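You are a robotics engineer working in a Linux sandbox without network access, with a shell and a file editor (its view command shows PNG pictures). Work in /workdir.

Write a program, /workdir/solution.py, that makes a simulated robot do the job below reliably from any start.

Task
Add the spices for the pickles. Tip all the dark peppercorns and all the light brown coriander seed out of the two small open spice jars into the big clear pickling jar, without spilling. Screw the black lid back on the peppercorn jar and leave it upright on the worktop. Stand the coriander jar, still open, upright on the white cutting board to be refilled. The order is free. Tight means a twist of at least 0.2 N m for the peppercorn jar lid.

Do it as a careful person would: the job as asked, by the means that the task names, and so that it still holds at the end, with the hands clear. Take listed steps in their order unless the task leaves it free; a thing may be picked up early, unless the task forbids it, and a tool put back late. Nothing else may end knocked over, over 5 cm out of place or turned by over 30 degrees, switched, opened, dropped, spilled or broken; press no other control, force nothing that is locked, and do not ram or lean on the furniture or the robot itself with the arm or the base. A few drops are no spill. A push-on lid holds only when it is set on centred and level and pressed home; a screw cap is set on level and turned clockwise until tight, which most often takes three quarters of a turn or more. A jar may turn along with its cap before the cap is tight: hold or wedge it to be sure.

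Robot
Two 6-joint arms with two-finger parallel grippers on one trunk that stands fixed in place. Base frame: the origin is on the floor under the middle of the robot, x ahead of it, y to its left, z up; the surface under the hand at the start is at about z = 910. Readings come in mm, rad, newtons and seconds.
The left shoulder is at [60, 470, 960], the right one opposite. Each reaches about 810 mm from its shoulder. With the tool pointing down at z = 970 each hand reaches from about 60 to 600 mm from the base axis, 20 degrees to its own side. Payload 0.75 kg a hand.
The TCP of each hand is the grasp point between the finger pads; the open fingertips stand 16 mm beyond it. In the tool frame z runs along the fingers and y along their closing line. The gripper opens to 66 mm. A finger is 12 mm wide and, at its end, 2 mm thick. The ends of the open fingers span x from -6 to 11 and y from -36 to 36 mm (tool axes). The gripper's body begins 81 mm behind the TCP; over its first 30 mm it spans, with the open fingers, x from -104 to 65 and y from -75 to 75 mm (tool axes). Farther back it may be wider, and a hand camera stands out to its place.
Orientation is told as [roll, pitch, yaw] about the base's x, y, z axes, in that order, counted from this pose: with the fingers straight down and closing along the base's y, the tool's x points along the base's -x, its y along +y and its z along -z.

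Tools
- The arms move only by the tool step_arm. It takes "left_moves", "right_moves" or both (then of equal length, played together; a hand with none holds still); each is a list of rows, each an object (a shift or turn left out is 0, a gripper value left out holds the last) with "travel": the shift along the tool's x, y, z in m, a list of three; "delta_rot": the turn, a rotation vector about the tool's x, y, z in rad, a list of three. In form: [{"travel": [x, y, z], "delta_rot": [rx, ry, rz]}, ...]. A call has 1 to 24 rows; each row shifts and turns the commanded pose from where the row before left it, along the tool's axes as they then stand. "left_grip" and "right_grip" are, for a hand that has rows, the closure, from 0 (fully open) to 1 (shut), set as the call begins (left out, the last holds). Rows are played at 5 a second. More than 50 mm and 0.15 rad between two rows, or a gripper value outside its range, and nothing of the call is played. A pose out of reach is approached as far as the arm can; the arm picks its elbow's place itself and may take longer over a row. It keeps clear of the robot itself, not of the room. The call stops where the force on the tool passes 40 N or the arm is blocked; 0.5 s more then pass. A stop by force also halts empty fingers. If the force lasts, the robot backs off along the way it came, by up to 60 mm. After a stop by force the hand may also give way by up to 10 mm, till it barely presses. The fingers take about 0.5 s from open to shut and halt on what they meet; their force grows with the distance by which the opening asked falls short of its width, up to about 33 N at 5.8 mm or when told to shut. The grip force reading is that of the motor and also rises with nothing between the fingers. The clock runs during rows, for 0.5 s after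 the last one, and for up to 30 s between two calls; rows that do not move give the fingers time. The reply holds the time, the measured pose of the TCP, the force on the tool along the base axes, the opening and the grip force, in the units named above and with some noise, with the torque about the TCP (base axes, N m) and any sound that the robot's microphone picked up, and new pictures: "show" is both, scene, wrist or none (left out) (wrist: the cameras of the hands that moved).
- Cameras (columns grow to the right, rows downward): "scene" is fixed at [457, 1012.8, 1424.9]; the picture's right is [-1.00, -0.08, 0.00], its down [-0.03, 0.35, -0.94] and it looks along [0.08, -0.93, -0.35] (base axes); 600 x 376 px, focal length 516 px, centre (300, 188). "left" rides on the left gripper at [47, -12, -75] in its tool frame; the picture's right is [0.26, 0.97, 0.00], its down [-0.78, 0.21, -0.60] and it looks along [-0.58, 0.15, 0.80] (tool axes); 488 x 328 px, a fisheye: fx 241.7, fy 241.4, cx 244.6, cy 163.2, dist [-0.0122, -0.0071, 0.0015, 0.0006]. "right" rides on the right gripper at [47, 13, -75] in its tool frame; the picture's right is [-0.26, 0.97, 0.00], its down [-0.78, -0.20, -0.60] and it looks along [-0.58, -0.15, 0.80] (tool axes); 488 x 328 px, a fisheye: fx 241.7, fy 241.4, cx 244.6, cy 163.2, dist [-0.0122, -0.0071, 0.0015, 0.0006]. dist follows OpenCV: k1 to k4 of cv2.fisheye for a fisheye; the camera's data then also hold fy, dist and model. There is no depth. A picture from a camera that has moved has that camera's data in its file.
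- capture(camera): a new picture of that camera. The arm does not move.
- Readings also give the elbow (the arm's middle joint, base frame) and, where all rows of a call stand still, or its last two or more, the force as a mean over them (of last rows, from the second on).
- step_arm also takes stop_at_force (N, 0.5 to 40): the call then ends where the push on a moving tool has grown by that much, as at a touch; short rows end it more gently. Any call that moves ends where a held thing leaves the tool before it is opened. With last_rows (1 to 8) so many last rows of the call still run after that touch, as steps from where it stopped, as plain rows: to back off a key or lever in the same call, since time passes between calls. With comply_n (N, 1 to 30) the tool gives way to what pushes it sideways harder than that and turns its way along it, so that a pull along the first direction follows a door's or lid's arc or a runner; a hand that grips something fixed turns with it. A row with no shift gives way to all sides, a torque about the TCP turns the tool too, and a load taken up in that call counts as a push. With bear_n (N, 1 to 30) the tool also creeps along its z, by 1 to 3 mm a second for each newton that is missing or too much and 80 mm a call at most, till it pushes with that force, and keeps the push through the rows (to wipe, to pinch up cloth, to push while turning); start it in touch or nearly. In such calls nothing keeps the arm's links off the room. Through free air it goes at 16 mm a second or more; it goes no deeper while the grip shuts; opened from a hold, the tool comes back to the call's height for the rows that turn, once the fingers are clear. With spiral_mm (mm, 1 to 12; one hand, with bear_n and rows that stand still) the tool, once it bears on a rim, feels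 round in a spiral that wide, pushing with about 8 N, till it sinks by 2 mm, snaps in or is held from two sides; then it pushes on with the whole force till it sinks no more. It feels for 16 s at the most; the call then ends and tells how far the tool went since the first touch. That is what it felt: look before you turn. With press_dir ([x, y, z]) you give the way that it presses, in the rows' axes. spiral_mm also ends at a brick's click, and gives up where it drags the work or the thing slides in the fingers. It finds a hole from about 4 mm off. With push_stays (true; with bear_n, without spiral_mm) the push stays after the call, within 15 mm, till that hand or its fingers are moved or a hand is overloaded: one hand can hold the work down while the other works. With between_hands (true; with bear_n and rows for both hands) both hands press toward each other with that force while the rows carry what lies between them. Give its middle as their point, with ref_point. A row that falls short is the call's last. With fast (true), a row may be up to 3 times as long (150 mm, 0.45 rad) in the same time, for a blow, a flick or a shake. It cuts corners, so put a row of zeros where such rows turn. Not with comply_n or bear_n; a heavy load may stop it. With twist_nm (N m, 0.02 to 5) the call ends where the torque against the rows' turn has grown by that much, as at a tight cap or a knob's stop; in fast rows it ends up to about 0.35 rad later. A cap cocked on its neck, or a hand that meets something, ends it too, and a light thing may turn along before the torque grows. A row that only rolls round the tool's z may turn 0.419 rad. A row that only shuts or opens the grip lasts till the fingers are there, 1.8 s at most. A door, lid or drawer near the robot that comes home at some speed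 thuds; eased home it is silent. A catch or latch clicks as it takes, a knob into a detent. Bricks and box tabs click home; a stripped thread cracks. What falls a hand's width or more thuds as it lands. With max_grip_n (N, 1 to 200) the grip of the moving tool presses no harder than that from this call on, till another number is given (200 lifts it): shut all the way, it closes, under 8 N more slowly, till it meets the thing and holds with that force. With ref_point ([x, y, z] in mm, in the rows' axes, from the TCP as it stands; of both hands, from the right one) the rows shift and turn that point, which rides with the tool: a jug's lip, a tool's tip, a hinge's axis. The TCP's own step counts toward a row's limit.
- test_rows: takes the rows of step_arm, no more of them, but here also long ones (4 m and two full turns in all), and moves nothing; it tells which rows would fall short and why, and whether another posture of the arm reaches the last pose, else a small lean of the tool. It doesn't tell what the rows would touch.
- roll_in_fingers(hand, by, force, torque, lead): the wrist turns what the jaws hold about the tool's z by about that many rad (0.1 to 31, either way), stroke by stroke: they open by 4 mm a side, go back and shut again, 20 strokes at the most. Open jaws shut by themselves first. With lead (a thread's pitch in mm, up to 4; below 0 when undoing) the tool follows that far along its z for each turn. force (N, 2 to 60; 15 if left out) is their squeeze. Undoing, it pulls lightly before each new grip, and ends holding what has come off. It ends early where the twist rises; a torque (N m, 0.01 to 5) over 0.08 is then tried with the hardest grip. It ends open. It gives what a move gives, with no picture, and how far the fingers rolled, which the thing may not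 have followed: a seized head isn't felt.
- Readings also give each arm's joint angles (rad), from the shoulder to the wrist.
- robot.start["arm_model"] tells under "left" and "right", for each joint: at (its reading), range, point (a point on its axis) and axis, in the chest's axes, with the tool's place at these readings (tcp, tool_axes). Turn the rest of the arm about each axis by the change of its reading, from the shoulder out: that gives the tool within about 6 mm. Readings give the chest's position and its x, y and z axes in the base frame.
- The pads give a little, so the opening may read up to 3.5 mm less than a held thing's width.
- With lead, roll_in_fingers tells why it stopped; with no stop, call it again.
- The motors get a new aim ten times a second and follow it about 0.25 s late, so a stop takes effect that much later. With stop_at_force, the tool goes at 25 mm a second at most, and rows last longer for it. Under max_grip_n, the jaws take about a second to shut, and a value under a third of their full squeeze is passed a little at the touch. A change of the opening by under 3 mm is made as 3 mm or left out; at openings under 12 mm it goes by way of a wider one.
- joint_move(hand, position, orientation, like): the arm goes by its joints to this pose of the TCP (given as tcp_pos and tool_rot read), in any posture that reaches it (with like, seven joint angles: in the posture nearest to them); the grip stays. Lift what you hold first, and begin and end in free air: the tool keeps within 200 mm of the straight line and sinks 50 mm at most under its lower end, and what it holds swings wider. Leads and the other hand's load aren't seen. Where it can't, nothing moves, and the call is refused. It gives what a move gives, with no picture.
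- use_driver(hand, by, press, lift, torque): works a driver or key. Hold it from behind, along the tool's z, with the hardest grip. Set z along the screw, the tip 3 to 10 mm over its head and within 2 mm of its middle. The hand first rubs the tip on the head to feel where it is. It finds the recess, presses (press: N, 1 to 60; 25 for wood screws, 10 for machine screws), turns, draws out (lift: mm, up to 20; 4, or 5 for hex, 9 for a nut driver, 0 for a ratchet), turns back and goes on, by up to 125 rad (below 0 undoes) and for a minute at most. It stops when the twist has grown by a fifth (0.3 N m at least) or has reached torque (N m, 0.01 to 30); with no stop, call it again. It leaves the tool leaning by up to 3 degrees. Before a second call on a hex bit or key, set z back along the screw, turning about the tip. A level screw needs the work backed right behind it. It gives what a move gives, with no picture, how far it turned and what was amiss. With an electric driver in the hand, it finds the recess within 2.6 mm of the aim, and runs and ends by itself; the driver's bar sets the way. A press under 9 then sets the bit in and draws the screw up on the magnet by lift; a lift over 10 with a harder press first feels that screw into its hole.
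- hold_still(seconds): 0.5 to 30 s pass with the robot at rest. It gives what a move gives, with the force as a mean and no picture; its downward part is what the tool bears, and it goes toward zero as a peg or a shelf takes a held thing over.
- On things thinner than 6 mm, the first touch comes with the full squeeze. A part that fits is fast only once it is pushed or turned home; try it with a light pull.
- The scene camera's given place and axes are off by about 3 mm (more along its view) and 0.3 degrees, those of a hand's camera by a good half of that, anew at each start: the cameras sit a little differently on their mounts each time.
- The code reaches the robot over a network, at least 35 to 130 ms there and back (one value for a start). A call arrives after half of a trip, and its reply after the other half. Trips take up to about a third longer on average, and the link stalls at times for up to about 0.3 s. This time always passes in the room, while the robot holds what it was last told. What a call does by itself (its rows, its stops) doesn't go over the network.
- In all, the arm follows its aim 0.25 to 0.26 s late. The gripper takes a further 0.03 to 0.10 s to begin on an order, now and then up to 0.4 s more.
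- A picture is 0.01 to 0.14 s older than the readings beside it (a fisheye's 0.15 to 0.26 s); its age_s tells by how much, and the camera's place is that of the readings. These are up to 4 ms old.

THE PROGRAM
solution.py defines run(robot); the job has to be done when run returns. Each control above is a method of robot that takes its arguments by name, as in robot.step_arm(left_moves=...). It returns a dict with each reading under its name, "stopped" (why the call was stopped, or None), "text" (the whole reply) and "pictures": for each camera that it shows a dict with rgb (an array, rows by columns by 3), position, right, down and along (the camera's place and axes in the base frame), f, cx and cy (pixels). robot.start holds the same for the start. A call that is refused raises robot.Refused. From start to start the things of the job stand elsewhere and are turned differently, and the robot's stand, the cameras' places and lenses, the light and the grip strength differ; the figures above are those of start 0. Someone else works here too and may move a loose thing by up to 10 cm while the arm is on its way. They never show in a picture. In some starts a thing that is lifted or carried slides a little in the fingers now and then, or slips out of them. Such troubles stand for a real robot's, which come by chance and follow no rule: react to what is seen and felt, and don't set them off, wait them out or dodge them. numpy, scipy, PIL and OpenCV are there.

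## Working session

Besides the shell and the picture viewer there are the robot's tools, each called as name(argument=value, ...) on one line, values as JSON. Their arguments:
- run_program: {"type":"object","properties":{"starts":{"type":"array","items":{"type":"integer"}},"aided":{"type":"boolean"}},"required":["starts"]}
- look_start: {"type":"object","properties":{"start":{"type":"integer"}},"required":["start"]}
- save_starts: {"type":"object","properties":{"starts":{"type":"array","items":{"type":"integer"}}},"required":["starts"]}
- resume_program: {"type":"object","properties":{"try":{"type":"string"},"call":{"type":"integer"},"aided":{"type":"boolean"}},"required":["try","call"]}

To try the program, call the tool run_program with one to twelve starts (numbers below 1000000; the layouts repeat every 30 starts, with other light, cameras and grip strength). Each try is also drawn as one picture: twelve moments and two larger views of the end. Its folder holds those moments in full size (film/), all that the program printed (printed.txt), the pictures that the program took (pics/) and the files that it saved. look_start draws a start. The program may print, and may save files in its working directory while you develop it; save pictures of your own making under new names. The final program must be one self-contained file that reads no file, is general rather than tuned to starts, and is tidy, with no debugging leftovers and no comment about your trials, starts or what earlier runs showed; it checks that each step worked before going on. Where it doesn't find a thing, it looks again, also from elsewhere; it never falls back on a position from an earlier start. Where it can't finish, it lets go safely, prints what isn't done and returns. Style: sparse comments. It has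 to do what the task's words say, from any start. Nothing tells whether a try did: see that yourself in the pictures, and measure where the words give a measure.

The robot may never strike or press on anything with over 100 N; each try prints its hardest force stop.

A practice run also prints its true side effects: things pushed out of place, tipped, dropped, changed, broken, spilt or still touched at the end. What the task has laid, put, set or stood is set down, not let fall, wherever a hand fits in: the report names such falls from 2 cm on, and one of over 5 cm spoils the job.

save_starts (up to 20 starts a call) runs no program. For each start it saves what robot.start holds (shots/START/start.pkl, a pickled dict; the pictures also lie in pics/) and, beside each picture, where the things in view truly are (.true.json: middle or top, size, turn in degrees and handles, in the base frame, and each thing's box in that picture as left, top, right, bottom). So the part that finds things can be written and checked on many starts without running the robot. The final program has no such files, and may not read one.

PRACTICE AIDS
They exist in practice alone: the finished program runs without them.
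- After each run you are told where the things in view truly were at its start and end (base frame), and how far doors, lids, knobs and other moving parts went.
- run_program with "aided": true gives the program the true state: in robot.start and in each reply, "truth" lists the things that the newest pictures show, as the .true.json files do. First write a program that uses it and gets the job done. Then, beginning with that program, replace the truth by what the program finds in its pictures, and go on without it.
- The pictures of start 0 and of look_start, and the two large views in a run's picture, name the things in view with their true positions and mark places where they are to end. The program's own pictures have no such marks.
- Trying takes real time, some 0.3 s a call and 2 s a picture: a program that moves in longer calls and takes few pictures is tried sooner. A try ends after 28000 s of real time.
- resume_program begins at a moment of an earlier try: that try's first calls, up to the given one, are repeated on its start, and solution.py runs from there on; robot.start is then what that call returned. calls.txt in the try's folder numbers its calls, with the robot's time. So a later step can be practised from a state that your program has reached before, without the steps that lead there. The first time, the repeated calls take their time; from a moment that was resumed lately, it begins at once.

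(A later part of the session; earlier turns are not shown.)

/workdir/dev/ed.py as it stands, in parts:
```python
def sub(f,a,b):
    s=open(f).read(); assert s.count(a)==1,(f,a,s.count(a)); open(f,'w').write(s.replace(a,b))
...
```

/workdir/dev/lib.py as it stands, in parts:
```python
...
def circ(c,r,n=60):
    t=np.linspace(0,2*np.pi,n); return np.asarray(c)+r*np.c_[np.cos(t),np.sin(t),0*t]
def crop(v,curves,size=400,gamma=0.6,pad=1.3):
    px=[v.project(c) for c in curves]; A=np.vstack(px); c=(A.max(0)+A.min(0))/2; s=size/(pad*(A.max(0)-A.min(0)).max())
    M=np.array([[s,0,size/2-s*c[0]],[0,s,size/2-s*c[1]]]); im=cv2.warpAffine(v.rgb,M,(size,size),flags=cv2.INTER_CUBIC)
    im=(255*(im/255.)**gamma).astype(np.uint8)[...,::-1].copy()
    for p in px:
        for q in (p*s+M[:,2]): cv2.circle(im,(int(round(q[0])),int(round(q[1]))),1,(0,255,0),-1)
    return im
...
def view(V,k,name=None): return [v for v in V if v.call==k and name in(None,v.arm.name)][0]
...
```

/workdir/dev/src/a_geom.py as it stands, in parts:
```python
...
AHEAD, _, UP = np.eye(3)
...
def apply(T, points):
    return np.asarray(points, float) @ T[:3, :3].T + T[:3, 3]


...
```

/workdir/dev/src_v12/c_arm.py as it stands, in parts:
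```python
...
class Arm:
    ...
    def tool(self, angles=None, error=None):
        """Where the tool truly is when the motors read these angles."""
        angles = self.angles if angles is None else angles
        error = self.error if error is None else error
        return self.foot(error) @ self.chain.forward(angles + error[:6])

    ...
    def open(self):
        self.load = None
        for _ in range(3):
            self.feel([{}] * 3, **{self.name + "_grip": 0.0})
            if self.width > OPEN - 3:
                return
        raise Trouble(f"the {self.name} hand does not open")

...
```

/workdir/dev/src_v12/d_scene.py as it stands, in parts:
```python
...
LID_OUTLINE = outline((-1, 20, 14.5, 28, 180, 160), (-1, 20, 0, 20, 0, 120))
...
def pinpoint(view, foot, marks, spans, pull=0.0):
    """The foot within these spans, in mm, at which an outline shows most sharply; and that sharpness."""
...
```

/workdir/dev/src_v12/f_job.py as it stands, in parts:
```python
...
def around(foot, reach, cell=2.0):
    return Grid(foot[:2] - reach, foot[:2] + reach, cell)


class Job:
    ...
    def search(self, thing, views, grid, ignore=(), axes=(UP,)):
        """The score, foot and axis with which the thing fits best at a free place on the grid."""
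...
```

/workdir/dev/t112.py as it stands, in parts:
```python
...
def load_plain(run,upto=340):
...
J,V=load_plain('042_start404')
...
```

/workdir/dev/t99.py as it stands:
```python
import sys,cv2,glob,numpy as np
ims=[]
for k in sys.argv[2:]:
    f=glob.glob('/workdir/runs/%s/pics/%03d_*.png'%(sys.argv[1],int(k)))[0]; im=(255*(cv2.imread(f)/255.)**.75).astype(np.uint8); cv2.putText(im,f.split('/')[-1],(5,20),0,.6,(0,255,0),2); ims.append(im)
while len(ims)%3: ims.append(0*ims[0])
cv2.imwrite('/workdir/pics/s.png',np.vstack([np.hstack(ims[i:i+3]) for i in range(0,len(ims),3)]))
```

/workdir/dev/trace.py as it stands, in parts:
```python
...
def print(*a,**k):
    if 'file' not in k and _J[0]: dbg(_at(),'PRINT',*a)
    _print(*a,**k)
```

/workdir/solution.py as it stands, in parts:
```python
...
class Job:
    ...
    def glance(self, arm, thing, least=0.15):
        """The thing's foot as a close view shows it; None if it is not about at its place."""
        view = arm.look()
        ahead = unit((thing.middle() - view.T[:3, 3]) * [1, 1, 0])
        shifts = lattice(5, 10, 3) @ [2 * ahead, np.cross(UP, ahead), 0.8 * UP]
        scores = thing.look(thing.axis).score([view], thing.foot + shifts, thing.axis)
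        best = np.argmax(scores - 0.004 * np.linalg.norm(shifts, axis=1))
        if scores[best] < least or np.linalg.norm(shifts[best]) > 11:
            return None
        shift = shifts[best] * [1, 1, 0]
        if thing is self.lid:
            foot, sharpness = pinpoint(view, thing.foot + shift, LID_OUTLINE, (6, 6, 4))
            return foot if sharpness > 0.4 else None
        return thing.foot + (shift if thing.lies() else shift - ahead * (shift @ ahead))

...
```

```bash
cd /workdir/dev; export OMP_NUM_THREADS=1; cat > t113.py <<'EOF'
exec(open('t112.py').read().split("for v in V[18:]:\n    if v.call<150")[0])
pickle.dump(([ (v.call,v.arm.name,v.T) for v in V]),open('/tmp/x.pkl','wb'))
ims=[]
for k in (266,275,198,263,217,232):
    v=view(V,k); f=np.array([410.5,282.5,910.]) if k>200 else np.array([382,180,910.])
    if k==198:
        s,f,_=J.search(J.lid,[view(V,192),view(V,194)],around(f,20)); print(f)
    ims.append(crop(v,[circ(f+14.5*UP,20,24),circ(f,20,24)],400,0.6,2.0))
    print(k,v.T[:3,3]-f, np.linalg.norm(v.T[:3,3]-f), [ (pinpoint(v,f,LID_OUTLINE,s)) for s in ((6,6,4),(10,10,10))])
cv2.imwrite('../pics/s.png',np.vstack([np.hstack(ims[:3]),np.hstack(ims[3:])]))
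EOF
timeout 500 python3 t113.py
```

```text
266 [  5.66 -49.01 164.79] 172.015886436653 [(array([410.28, 282.22, 915.  ]), np.float64(0.33324912190437317)), (array([410.83, 281.78, 918.  ]), np.float64(0.3410487174987793))]
275 [  4.94 -48.21 166.5 ] 173.40780396470262 [(array([410.72, 282.77, 915.  ]), np.float64(0.3284890353679657)), (array([406.88, 278.61, 918.75]), np.float64(0.3377671539783478))]
[384.4 178.7 910. ]
198 [-23.45  25.69 168.46] 172.00916671772939 [(array([382.11, 178.98, 912.25]), np.float64(0.8203710913658142)), (array([382.11, 178.98, 912.25]), np.float64(0.8203710913658142))]
263 [-163.86   81.5   208.62] 277.5111850237305 [(array([413.3 , 281.39, 906.25]), np.float64(0.6731917858123779)), (array([413.3 , 281.39, 906.25]), np.float64(0.6731917858123779))]
217 [ 31.06   7.1  162.56] 165.6576003658585 [(array([410.76, 283.59, 913.25]), np.float64(0.6528241634368896)), (array([411.01, 283.64, 914.25]), np.float64(0.6486227512359619))]
232 [-163.3   -31.21   78.2 ] 183.73096527893503 [(array([409.24, 283.79, 910.  ]), np.float64(0.7143691182136536)), (array([409.24, 283.79, 910.  ]), np.float64(0.7143691182136536))]
```

View /workdir/pics/s.png

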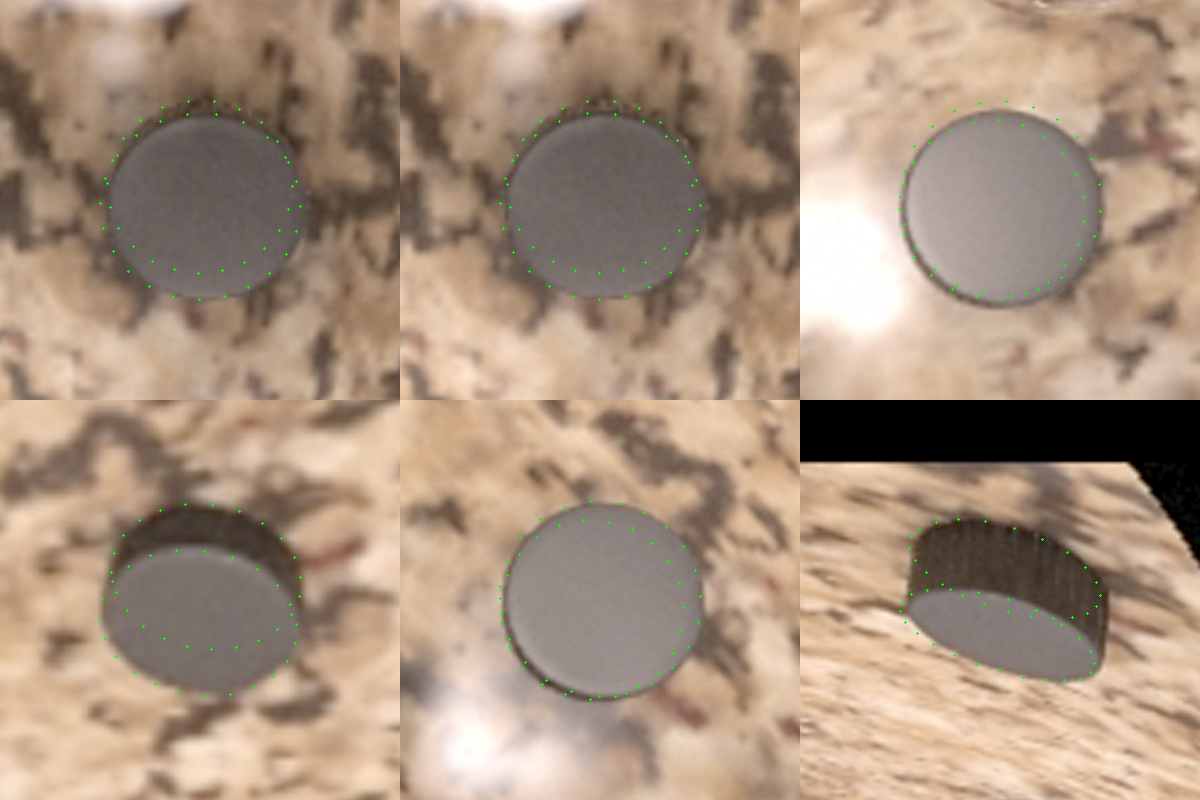

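```bash
cd /workdir/runs; for r in 042_start369 042_start394 042_start409; do echo $r; grep -n -B12 -A4 -m1 hold_still $r/calls.txt | cut -d: -f2 | cut -d- -f2 | tr '\n' ';'; echo; ls $r/pics | grep png | sed 's/.png//' | tail -n +22 | tr '\n' ' '; echo; done; ls 042_start369 042_start369/film
```

```text
042_start369
141 346.7 s step_arm;142 347.4 s step_arm;143 352.9 s step_arm;144 353.6 s step_arm;145 354.8 s step_arm;146 355.6 s step_arm;147 356.4 s step_arm;148 358.1 s step_arm;149 359.3 s step_arm;150 360.4 s step_arm;151 361.6 s step_arm;152 363.0 s step_arm;153 364.0 s hold_still;154 365.1 s hold_still;155 366.2 s step_arm;156 368.0 s step_arm;157 373.3 s step_arm;
057_right 061_right 068_right 073_left 081_right 082_left 094_right 097_right 099_right 104_right 114_right 119_left 124_left 128_left 133_right 140_left 141_right 152_left 154_left 156_left 162_left 168_left 172_left 174_left 178_left 194_left 196_left 198_left 200_left 204_left 210_left 213_left 217_left 220_left 226_left 231_left 234_right 242_right 248_right 257_left 261_left 265_left 269_left 292_left 325_left 335_left 351_right 
042_start394
166 350.7 s step_arm;167 351.8 s step_arm;168 354.4 s step_arm;169 372.1 s step_arm;170 373.0 s step_arm;171 373.8 s step_arm;172 374.5 s step_arm;173 375.3 s step_arm;174 376.1 s step_arm;175 376.8 s step_arm;176 377.6 s step_arm;177 378.7 s step_arm;178 379.8 s hold_still;179 380.8 s hold_still;180 382.6 s step_arm;181 384.4 s step_arm;182 389.7 s step_arm;
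057_right 061_right 066_right 071_left 078_right 080_left 093_right 095_right 097_right 103_right 109_right 114_left 118_left 123_left 128_right 132_left 133_right 144_left 147_left 149_left 152_left 160_left 165_right 170_right 174_right 179_left 182_left 186_left 193_left 224_left 226_left 229_left 232_right 238_right 243_right 248_left 271_left 303_left 325_right 
042_start409
45 128.0 s step_arm;46 128.8 s step_arm;47 129.6 s step_arm;48 131.3 s step_arm;49 132.5 s step_arm;50 133.6 s step_arm;51 134.4 s step_arm;52 135.8 s step_arm;53 137.1 s step_arm;54 140.8 s step_arm;55 141.5 s step_arm;56 143.7 s step_arm;57 144.7 s hold_still;58 145.8 s hold_still;59 149.3 s step_arm;60 150.9 s step_arm;61 152.7 s step_arm;
057_right 062_right 068_right 073_left 084_right 086_right 089_right 092_right 096_right 101_right 106_left 111_right 113_left 123_right 125_right 128_right 131_right 138_right 142_left 147_left 151_left 156_right 162_left 163_right 173_left 175_left 177_left 182_left 190_left 193_left 197_left 200_left 205_left 213_left 219_right 221_right 225_right 229_right 235_right 244_right 248_left 253_left 257_left 266_right 268_right 273_right 279_right 300_right 338_right 351_right 366_left 
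042_start369:
calls.txt
film
film.png
pics
printed.txt
solution.py

042_start369/film:
00_0s.png
01_23s.png
02_48s.png
03_72s.png
04_126s.png
05_158s.png
06_192s.png
07_240s.png
08_321s.png
09_406s.png
10_505s.png
11_620s.png
```

```bash
cd /workdir/dev; python3 t99.py 042_start369 162 168 172 174 178 194; cp ../pics/s.png ../pics/s1.png; python3 t99.py 042_start394 174 179 182 186 193 224; sed -n 125,154p ../runs/042_start369/calls.txt | tr '\n' ';'; echo; sed -n 140,180p ../runs/042_start394/calls.txt | tr '\n' ';'
```

```text
125 278.1 s step_arm;126 280.2 s step_arm;127 281.0 s step_arm;128 285.9 s step_arm;129 321.3 s step_arm;130 326.1 s step_arm;131 326.8 s step_arm;132 328.0 s step_arm;133 329.1 s step_arm;134 330.5 s step_arm;135 331.8 s step_arm;136 333.6 s step_arm;137 334.3 s step_arm;138 340.0 s step_arm;139 342.7 s step_arm;140 343.5 s step_arm;141 346.7 s step_arm;142 347.4 s step_arm;143 352.9 s step_arm;144 353.6 s step_arm;145 354.8 s step_arm;146 355.6 s step_arm;147 356.4 s step_arm;148 358.1 s step_arm;149 359.3 s step_arm;150 360.4 s step_arm;151 361.6 s step_arm;152 363.0 s step_arm;153 364.0 s hold_still;154 365.1 s hold_still;
140 311.2 s step_arm;141 312.1 s step_arm;142 313.8 s step_arm;143 315.0 s step_arm;144 315.7 s step_arm;145 317.1 s step_arm;146 317.9 s step_arm;147 320.9 s step_arm;148 321.7 s step_arm;149 325.1 s step_arm;150 326.3 s step_arm;151 327.1 s step_arm;152 328.0 s step_arm;153 329.7 s step_arm;154 330.9 s step_arm;155 331.6 s step_arm;156 333.1 s step_arm;157 334.4 s step_arm;158 339.8 s step_arm;159 342.6 s step_arm;160 343.7 s step_arm;161 344.5 s step_arm;162 345.6 s step_arm;163 346.8 s step_arm;164 348.0 s step_arm;165 349.1 s step_arm;166 350.7 s step_arm;167 351.8 s step_arm;168 354.4 s step_arm;169 372.1 s step_arm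;170 373.0 s step_arm;171 373.8 s step_arm;172 374.5 s step_arm;173 375.3 s step_arm;174 376.1 s step_arm;175 376.8 s step_arm;176 377.6 s step_arm;177 378.7 s step_arm;178 379.8 s hold_still;179 380.8 s hold_still;180 382.6 s step_arm;
```

View /workdir/pics/s1.png

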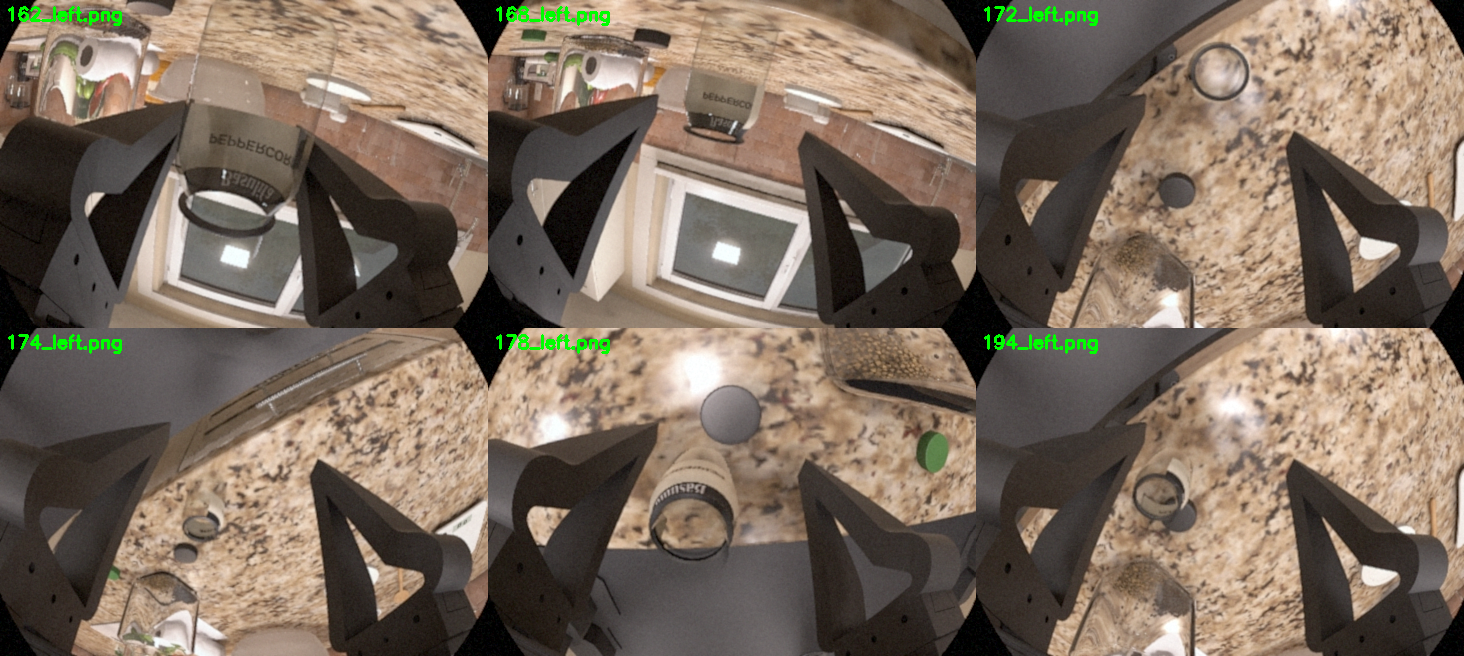

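View /workdir/pics/s.png

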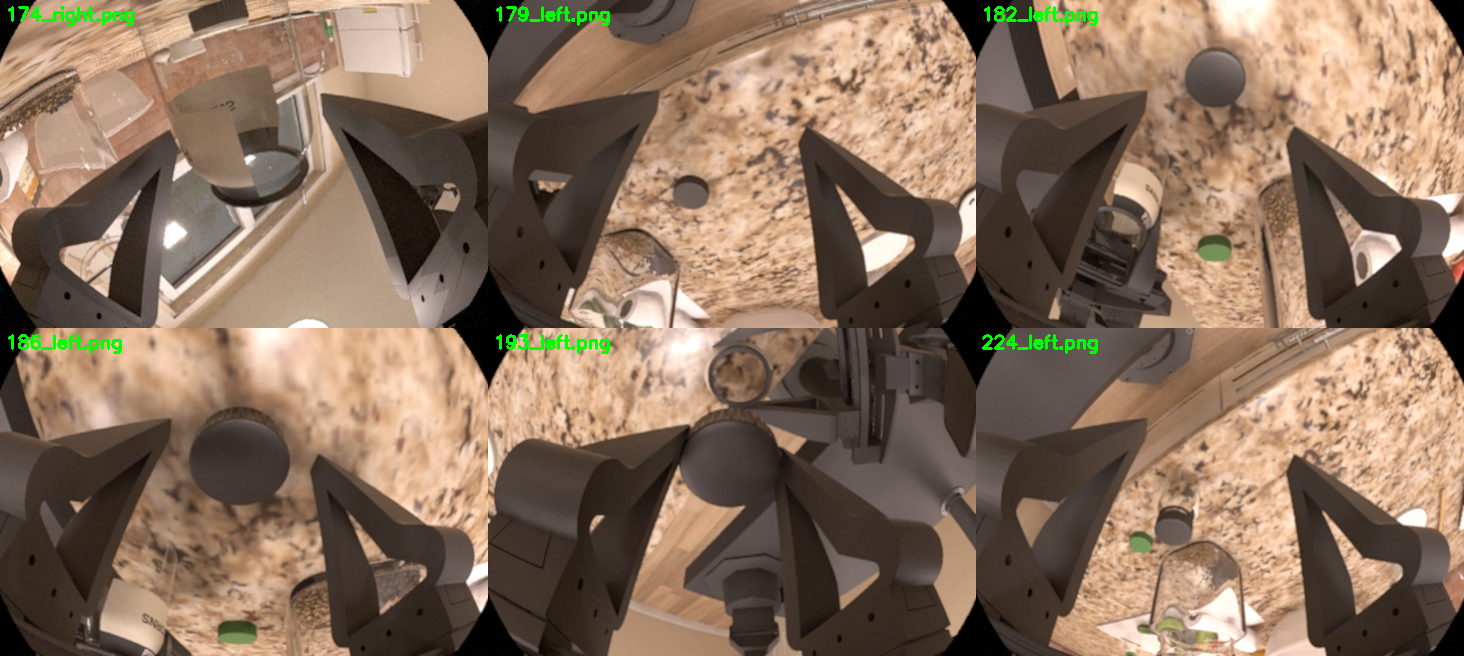

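```bash
cd /workdir/dev; export OMP_NUM_THREADS=1; ls ../runs | grep -E '^0(39|42|34)' | tr '\n' ' '; cat ed.py
```

```text
034_start300 034_start301 034_start303 034_start305 034_start306 034_start310 034_start314 034_start316 034_start319 034_start323 034_start326 034_start328 039_start362 039_start364 039_start367 039_start368 039_start369 039_start371 039_start372 039_start373 039_start375 039_start377 039_start383 039_start389 042_start369 042_start390 042_start391 042_start394 042_start396 042_start399 042_start400 042_start404 042_start406 042_start409 042_start413 042_start416 def sub(f,a,b):
    s=open(f).read(); assert s.count(a)==1,(f,a,s.count(a)); open(f,'w').write(s.replace(a,b))
def between(f,a,b,new):
    s=open(f).read(); i=s.index(a); j=s.index(b,i) if b else len(s); open(f,'w').write(s[:i]+new+s[j:])
A,B,C,D,E_,F=['/workdir/dev/src/'+n for n in('a_geom.py','b_view.py','c_arm.py','d_scene.py','e_plan.py','f_job.py')]
```

save_starts(starts=[399,390,391,396,400,406,409,413,416,362,364,367,368,371,372,373,375,377,383,389])

```text
shots/399: start.pkl, pics/000_scene.true.json, pics/000_right.true.json, pics/000_left.true.json
shots/390: start.pkl, pics/000_scene.true.json, pics/000_right.true.json, pics/000_left.true.json
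shots/391: start.pkl, pics/000_scene.true.json, pics/000_right.true.json, pics/000_left.true.json
shots/396: start.pkl, pics/000_scene.true.json, pics/000_right.true.json, pics/000_left.true.json
shots/400: start.pkl, pics/000_scene.true.json, pics/000_right.true.json, pics/000_left.true.json
shots/406: start.pkl, pics/000_scene.true.json, pics/000_right.true.json, pics/000_left.true.json
shots/409: start.pkl, pics/000_scene.true.json, pics/000_right.true.json, pics/000_left.true.json
shots/413: start.pkl, pics/000_scene.true.json, pics/000_right.true.json, pics/000_left.true.json
shots/416: start.pkl, pics/000_scene.true.json, pics/000_right.true.json, pics/000_left.true.json
shots/362: start.pkl, pics/000_scene.true.json, pics/000_right.true.json, pics/000_left.true.json
shots/364: start.pkl, pics/000_scene.true.json, pics/000_right.true.json, pics/000_left.true.json
shots/367: start.pkl, pics/000_scene.true.json, pics/000_right.true.json, pics/000_left.true.json
shots/368: start.pkl, pics/000_scene.true.json, pics/000_right.true.json, pics/000_left.true.json
shots/371: start.pkl, pics/000_scene.true.json, pics/000_right.true.json, pics/000_left.true.json
shots/372: start.pkl, pics/000_scene.true.json, pics/000_right.true.json, pics/000_left.true.json
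shots/373: start.pkl, pics/000_scene.true.json, pics/000_right.true.json, pics/000_left.true.json
shots/375: start.pkl, pics/000_scene.true.json, pics/000_right.true.json, pics/000_left.true.json
shots/377: start.pkl, pics/000_scene.true.json, pics/000_right.true.json, pics/000_left.true.json
shots/383: start.pkl, pics/000_scene.true.json, pics/000_right.true.json, pics/000_left.true.json
shots/389: start.pkl, pics/000_scene.true.json, pics/000_right.true.json, pics/000_left.true.json
```

```bash
cd /workdir/dev; export OMP_NUM_THREADS=1; cat > t114.py <<'EOF'
exec(open('t112.py').read().split("J,V=load_plain(")[0])
for run in sys.argv[1:]:
    J,V=load_plain(run,400)
    for th in J.things[1:]: th.lost=True
    W=V[18:]
    for v,w in zip(W,W[1:]):
        T,U=v.arm.tool(v.angles),w.arm.tool(w.angles)
        if w.arm is v.arm and T[2,2]<-0.8 and U[2,3]<936 and 60<np.linalg.norm(T[:3,3]-U[:3,3])<85:
            f=apply(U,11.5*UP); f[2]=910
            s,f,_=J.search(J.lid,[v],around(f,10)); ft,sh=pinpoint(v,f,LID_OUTLINE,(6,6,4))
            s2,f2,_=J.search(J.lid,[w],around(f,10)); ft2,sh2=pinpoint(w,f2,LID_OUTLINE,(6,6,4))
            t=time.time(); sp,fp,_=J.search(J.pepper,[v],around(f,110,2.5))
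            print(run,v.call,f'lid {s:.2f} {sh:.2f} | {s2:.2f} {sh2:.2f}',f[:2],f'jar {sp:.2f}',fp[:2],f'd {np.linalg.norm(fp-f):.0f} t {time.time()-t:.1f}',flush=True)
EOF
(timeout 280 python3 t114.py 042_start369 042_start390 042_start391 042_start394 042_start396 042_start399 042_start400 042_start404 042_start406 042_start409 042_start413 > l0.txt 2>&1 & timeout 280 python3 t114.py 042_start416 039_start362 039_start364 039_start367 039_start368 039_start371 039_start372 039_start373 039_start375 039_start377 039_start383 039_start389 > l1.txt 2>&1; wait); cat l0.txt l1.txt
```

```text
042_start369 217 lid 0.50 0.68 | 0.50 0.77 [330.28 169.29] jar 0.33 [287.48 192.09] d 48 t 0.1
042_start369 261 lid 0.56 0.71 | 0.48 0.67 [393.5  215.91] jar 0.19 [381.   198.41] d 22 t 0.1
042_start390 163 lid 0.57 0.82 | 0.54 0.78 [381.77 170.84] jar 0.21 [314.07 102.54] d 96 t 0.1
042_start390 198 lid 0.59 0.78 | 0.53 0.77 [360.04 198.18] jar 0.23 [300.64 272.58] d 95 t 0.1
042_start391 169 lid 0.55 0.72 | 0.56 0.82 [331.15 117.61] jar 0.24 [333.05  21.31] d 96 t 0.1
042_start391 206 lid 0.51 0.62 | 0.48 0.67 [424.33 198.66] jar 0.24 [406.83 214.06] d 23 t 0.1
042_start394 182 lid 0.60 0.74 | 0.52 0.77 [432.97 167.39] jar 0.24 [368.37 116.59] d 82 t 0.1
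042_start396 172 lid 0.53 0.80 | 0.55 0.88 [426.67  18.12] jar 0.22 [323.97  10.62] d 103 t 0.1
042_start396 213 lid 0.54 0.71 | 0.44 0.56 [473.65 154.37] jar 0.25 [480.35 159.77] d 9 t 0.1
042_start399 170 lid 0.56 0.81 | 0.55 0.89 [331.22 170.49] jar 0.20 [320.82 184.19] d 17 t 0.1
042_start399 219 lid 0.57 0.75 | 0.50 0.77 [376.38 216.44] jar 0.22 [469.68 205.34] d 94 t 0.1
042_start400 229 lid 0.59 0.76 | 0.51 0.74 [430.71 123.81] jar 0.22 [353.41 128.01] d 77 t 0.1
042_start400 265 lid 0.50 0.63 | 0.45 0.65 [423.95 166.53] jar 0.15 [348.15 262.73] d 122 t 0.1
042_start404 198 lid 0.54 0.82 | 0.60 0.88 [382.08 179.49] jar 0.22 [363.48  73.19] d 108 t 0.1
042_start416 174 lid 0.53 0.77 | 0.56 0.86 [332.27  17.02] jar 0.18 [376.17 -74.38] d 101 t 0.1
042_start416 215 lid 0.46 0.62 | 0.45 0.75 [425.17 180.79] jar 0.25 [314.87 122.39] d 125 t 0.1
039_start362 175 lid 0.52 0.77 | 0.51 0.87 [380.8  170.18] jar 0.26 [315.2  103.08] d 94 t 0.1
039_start362 237 lid 0.57 0.80 | 0.52 0.86 [377.12 199.52] jar 0.22 [351.52  99.32] d 103 t 0.1
039_start364 231 lid 0.52 0.64 | 0.51 0.80 [432.56 167.94] jar 0.18 [330.86  88.34] d 129 t 0.1
039_start367 186 lid 0.48 0.70 | 0.43 0.72 [378.19 172.83] jar 0.15 [289.39 276.83] d 137 t 0.1
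039_start367 224 lid 0.58 0.67 | 0.49 0.65 [440.67 230.53] jar 0.21 [341.37 158.83] d 122 t 0.1
039_start368 169 lid 0.56 0.80 | 0.43 0.69 [328.57 219.11] jar 0.21 [251.07 322.01] d 129 t 0.1
039_start368 207 lid 0.61 0.81 | 0.52 0.85 [375.2  233.88] jar 0.14 [463.6  159.08] d 116 t 0.1
039_start371 171 lid 0.52 0.75 | 0.58 0.89 [329.54 116.76] jar 0.14 [344.14  69.26] d 50 t 0.1
039_start371 214 lid 0.55 0.67 | 0.53 0.82 [471.68 152.19] jar 0.15 [451.68 142.59] d 22 t 0.1
039_start372 167 lid 0.57 0.72 | 0.51 0.75 [384.19 170.81] jar 0.20 [359.59 266.11] d 98 t 0.1
039_start372 204 lid 0.53 0.59 | 0.52 0.78 [376.17 214.18] jar 0.21 [302.77 309.68] d 120 t 0.1
039_start373 168 lid 0.51 0.77 | 0.52 0.88 [332.52 121.28] jar 0.18 [372.52  68.78] d 66 t 0.1
039_start373 213 lid 0.46 0.62 | 0.44 0.67 [424.69 213.63] jar 0.20 [336.39 125.93] d 124 t 0.1
```

```bash
cd /workdir/dev; python3 - <<'EOF'
from ed import *
sub(F,"return foot if sharpness > 0.4 else None","return foot if sharpness + scores[best] > 0.55 else None")
sub(F,"        if scores[best] < least or np.linalg.norm(shifts[best]) > 11:","        if scores[best] < least - 0.01 * max(0, self.failures - 2) or np.linalg.norm(shifts[best]) > 11:")
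EOF
cat src/[a-y]_*.py > ../solution.py; cd ..; python3 -m py_compile solution.py && awk 'length>120' solution.py; diff solution.py dev/final_v3.py; cp solution.py dev/final_v4.py
```

```text
1181c1181
<         if scores[best] < least - 0.01 * max(0, self.failures - 2) or np.linalg.norm(shifts[best]) > 11:
---
>         if scores[best] < least or np.linalg.norm(shifts[best]) > 11:
1186c1186
<             return foot if sharpness + scores[best] > 0.55 else None
---
>             return foot if sharpness > 0.4 else None
```

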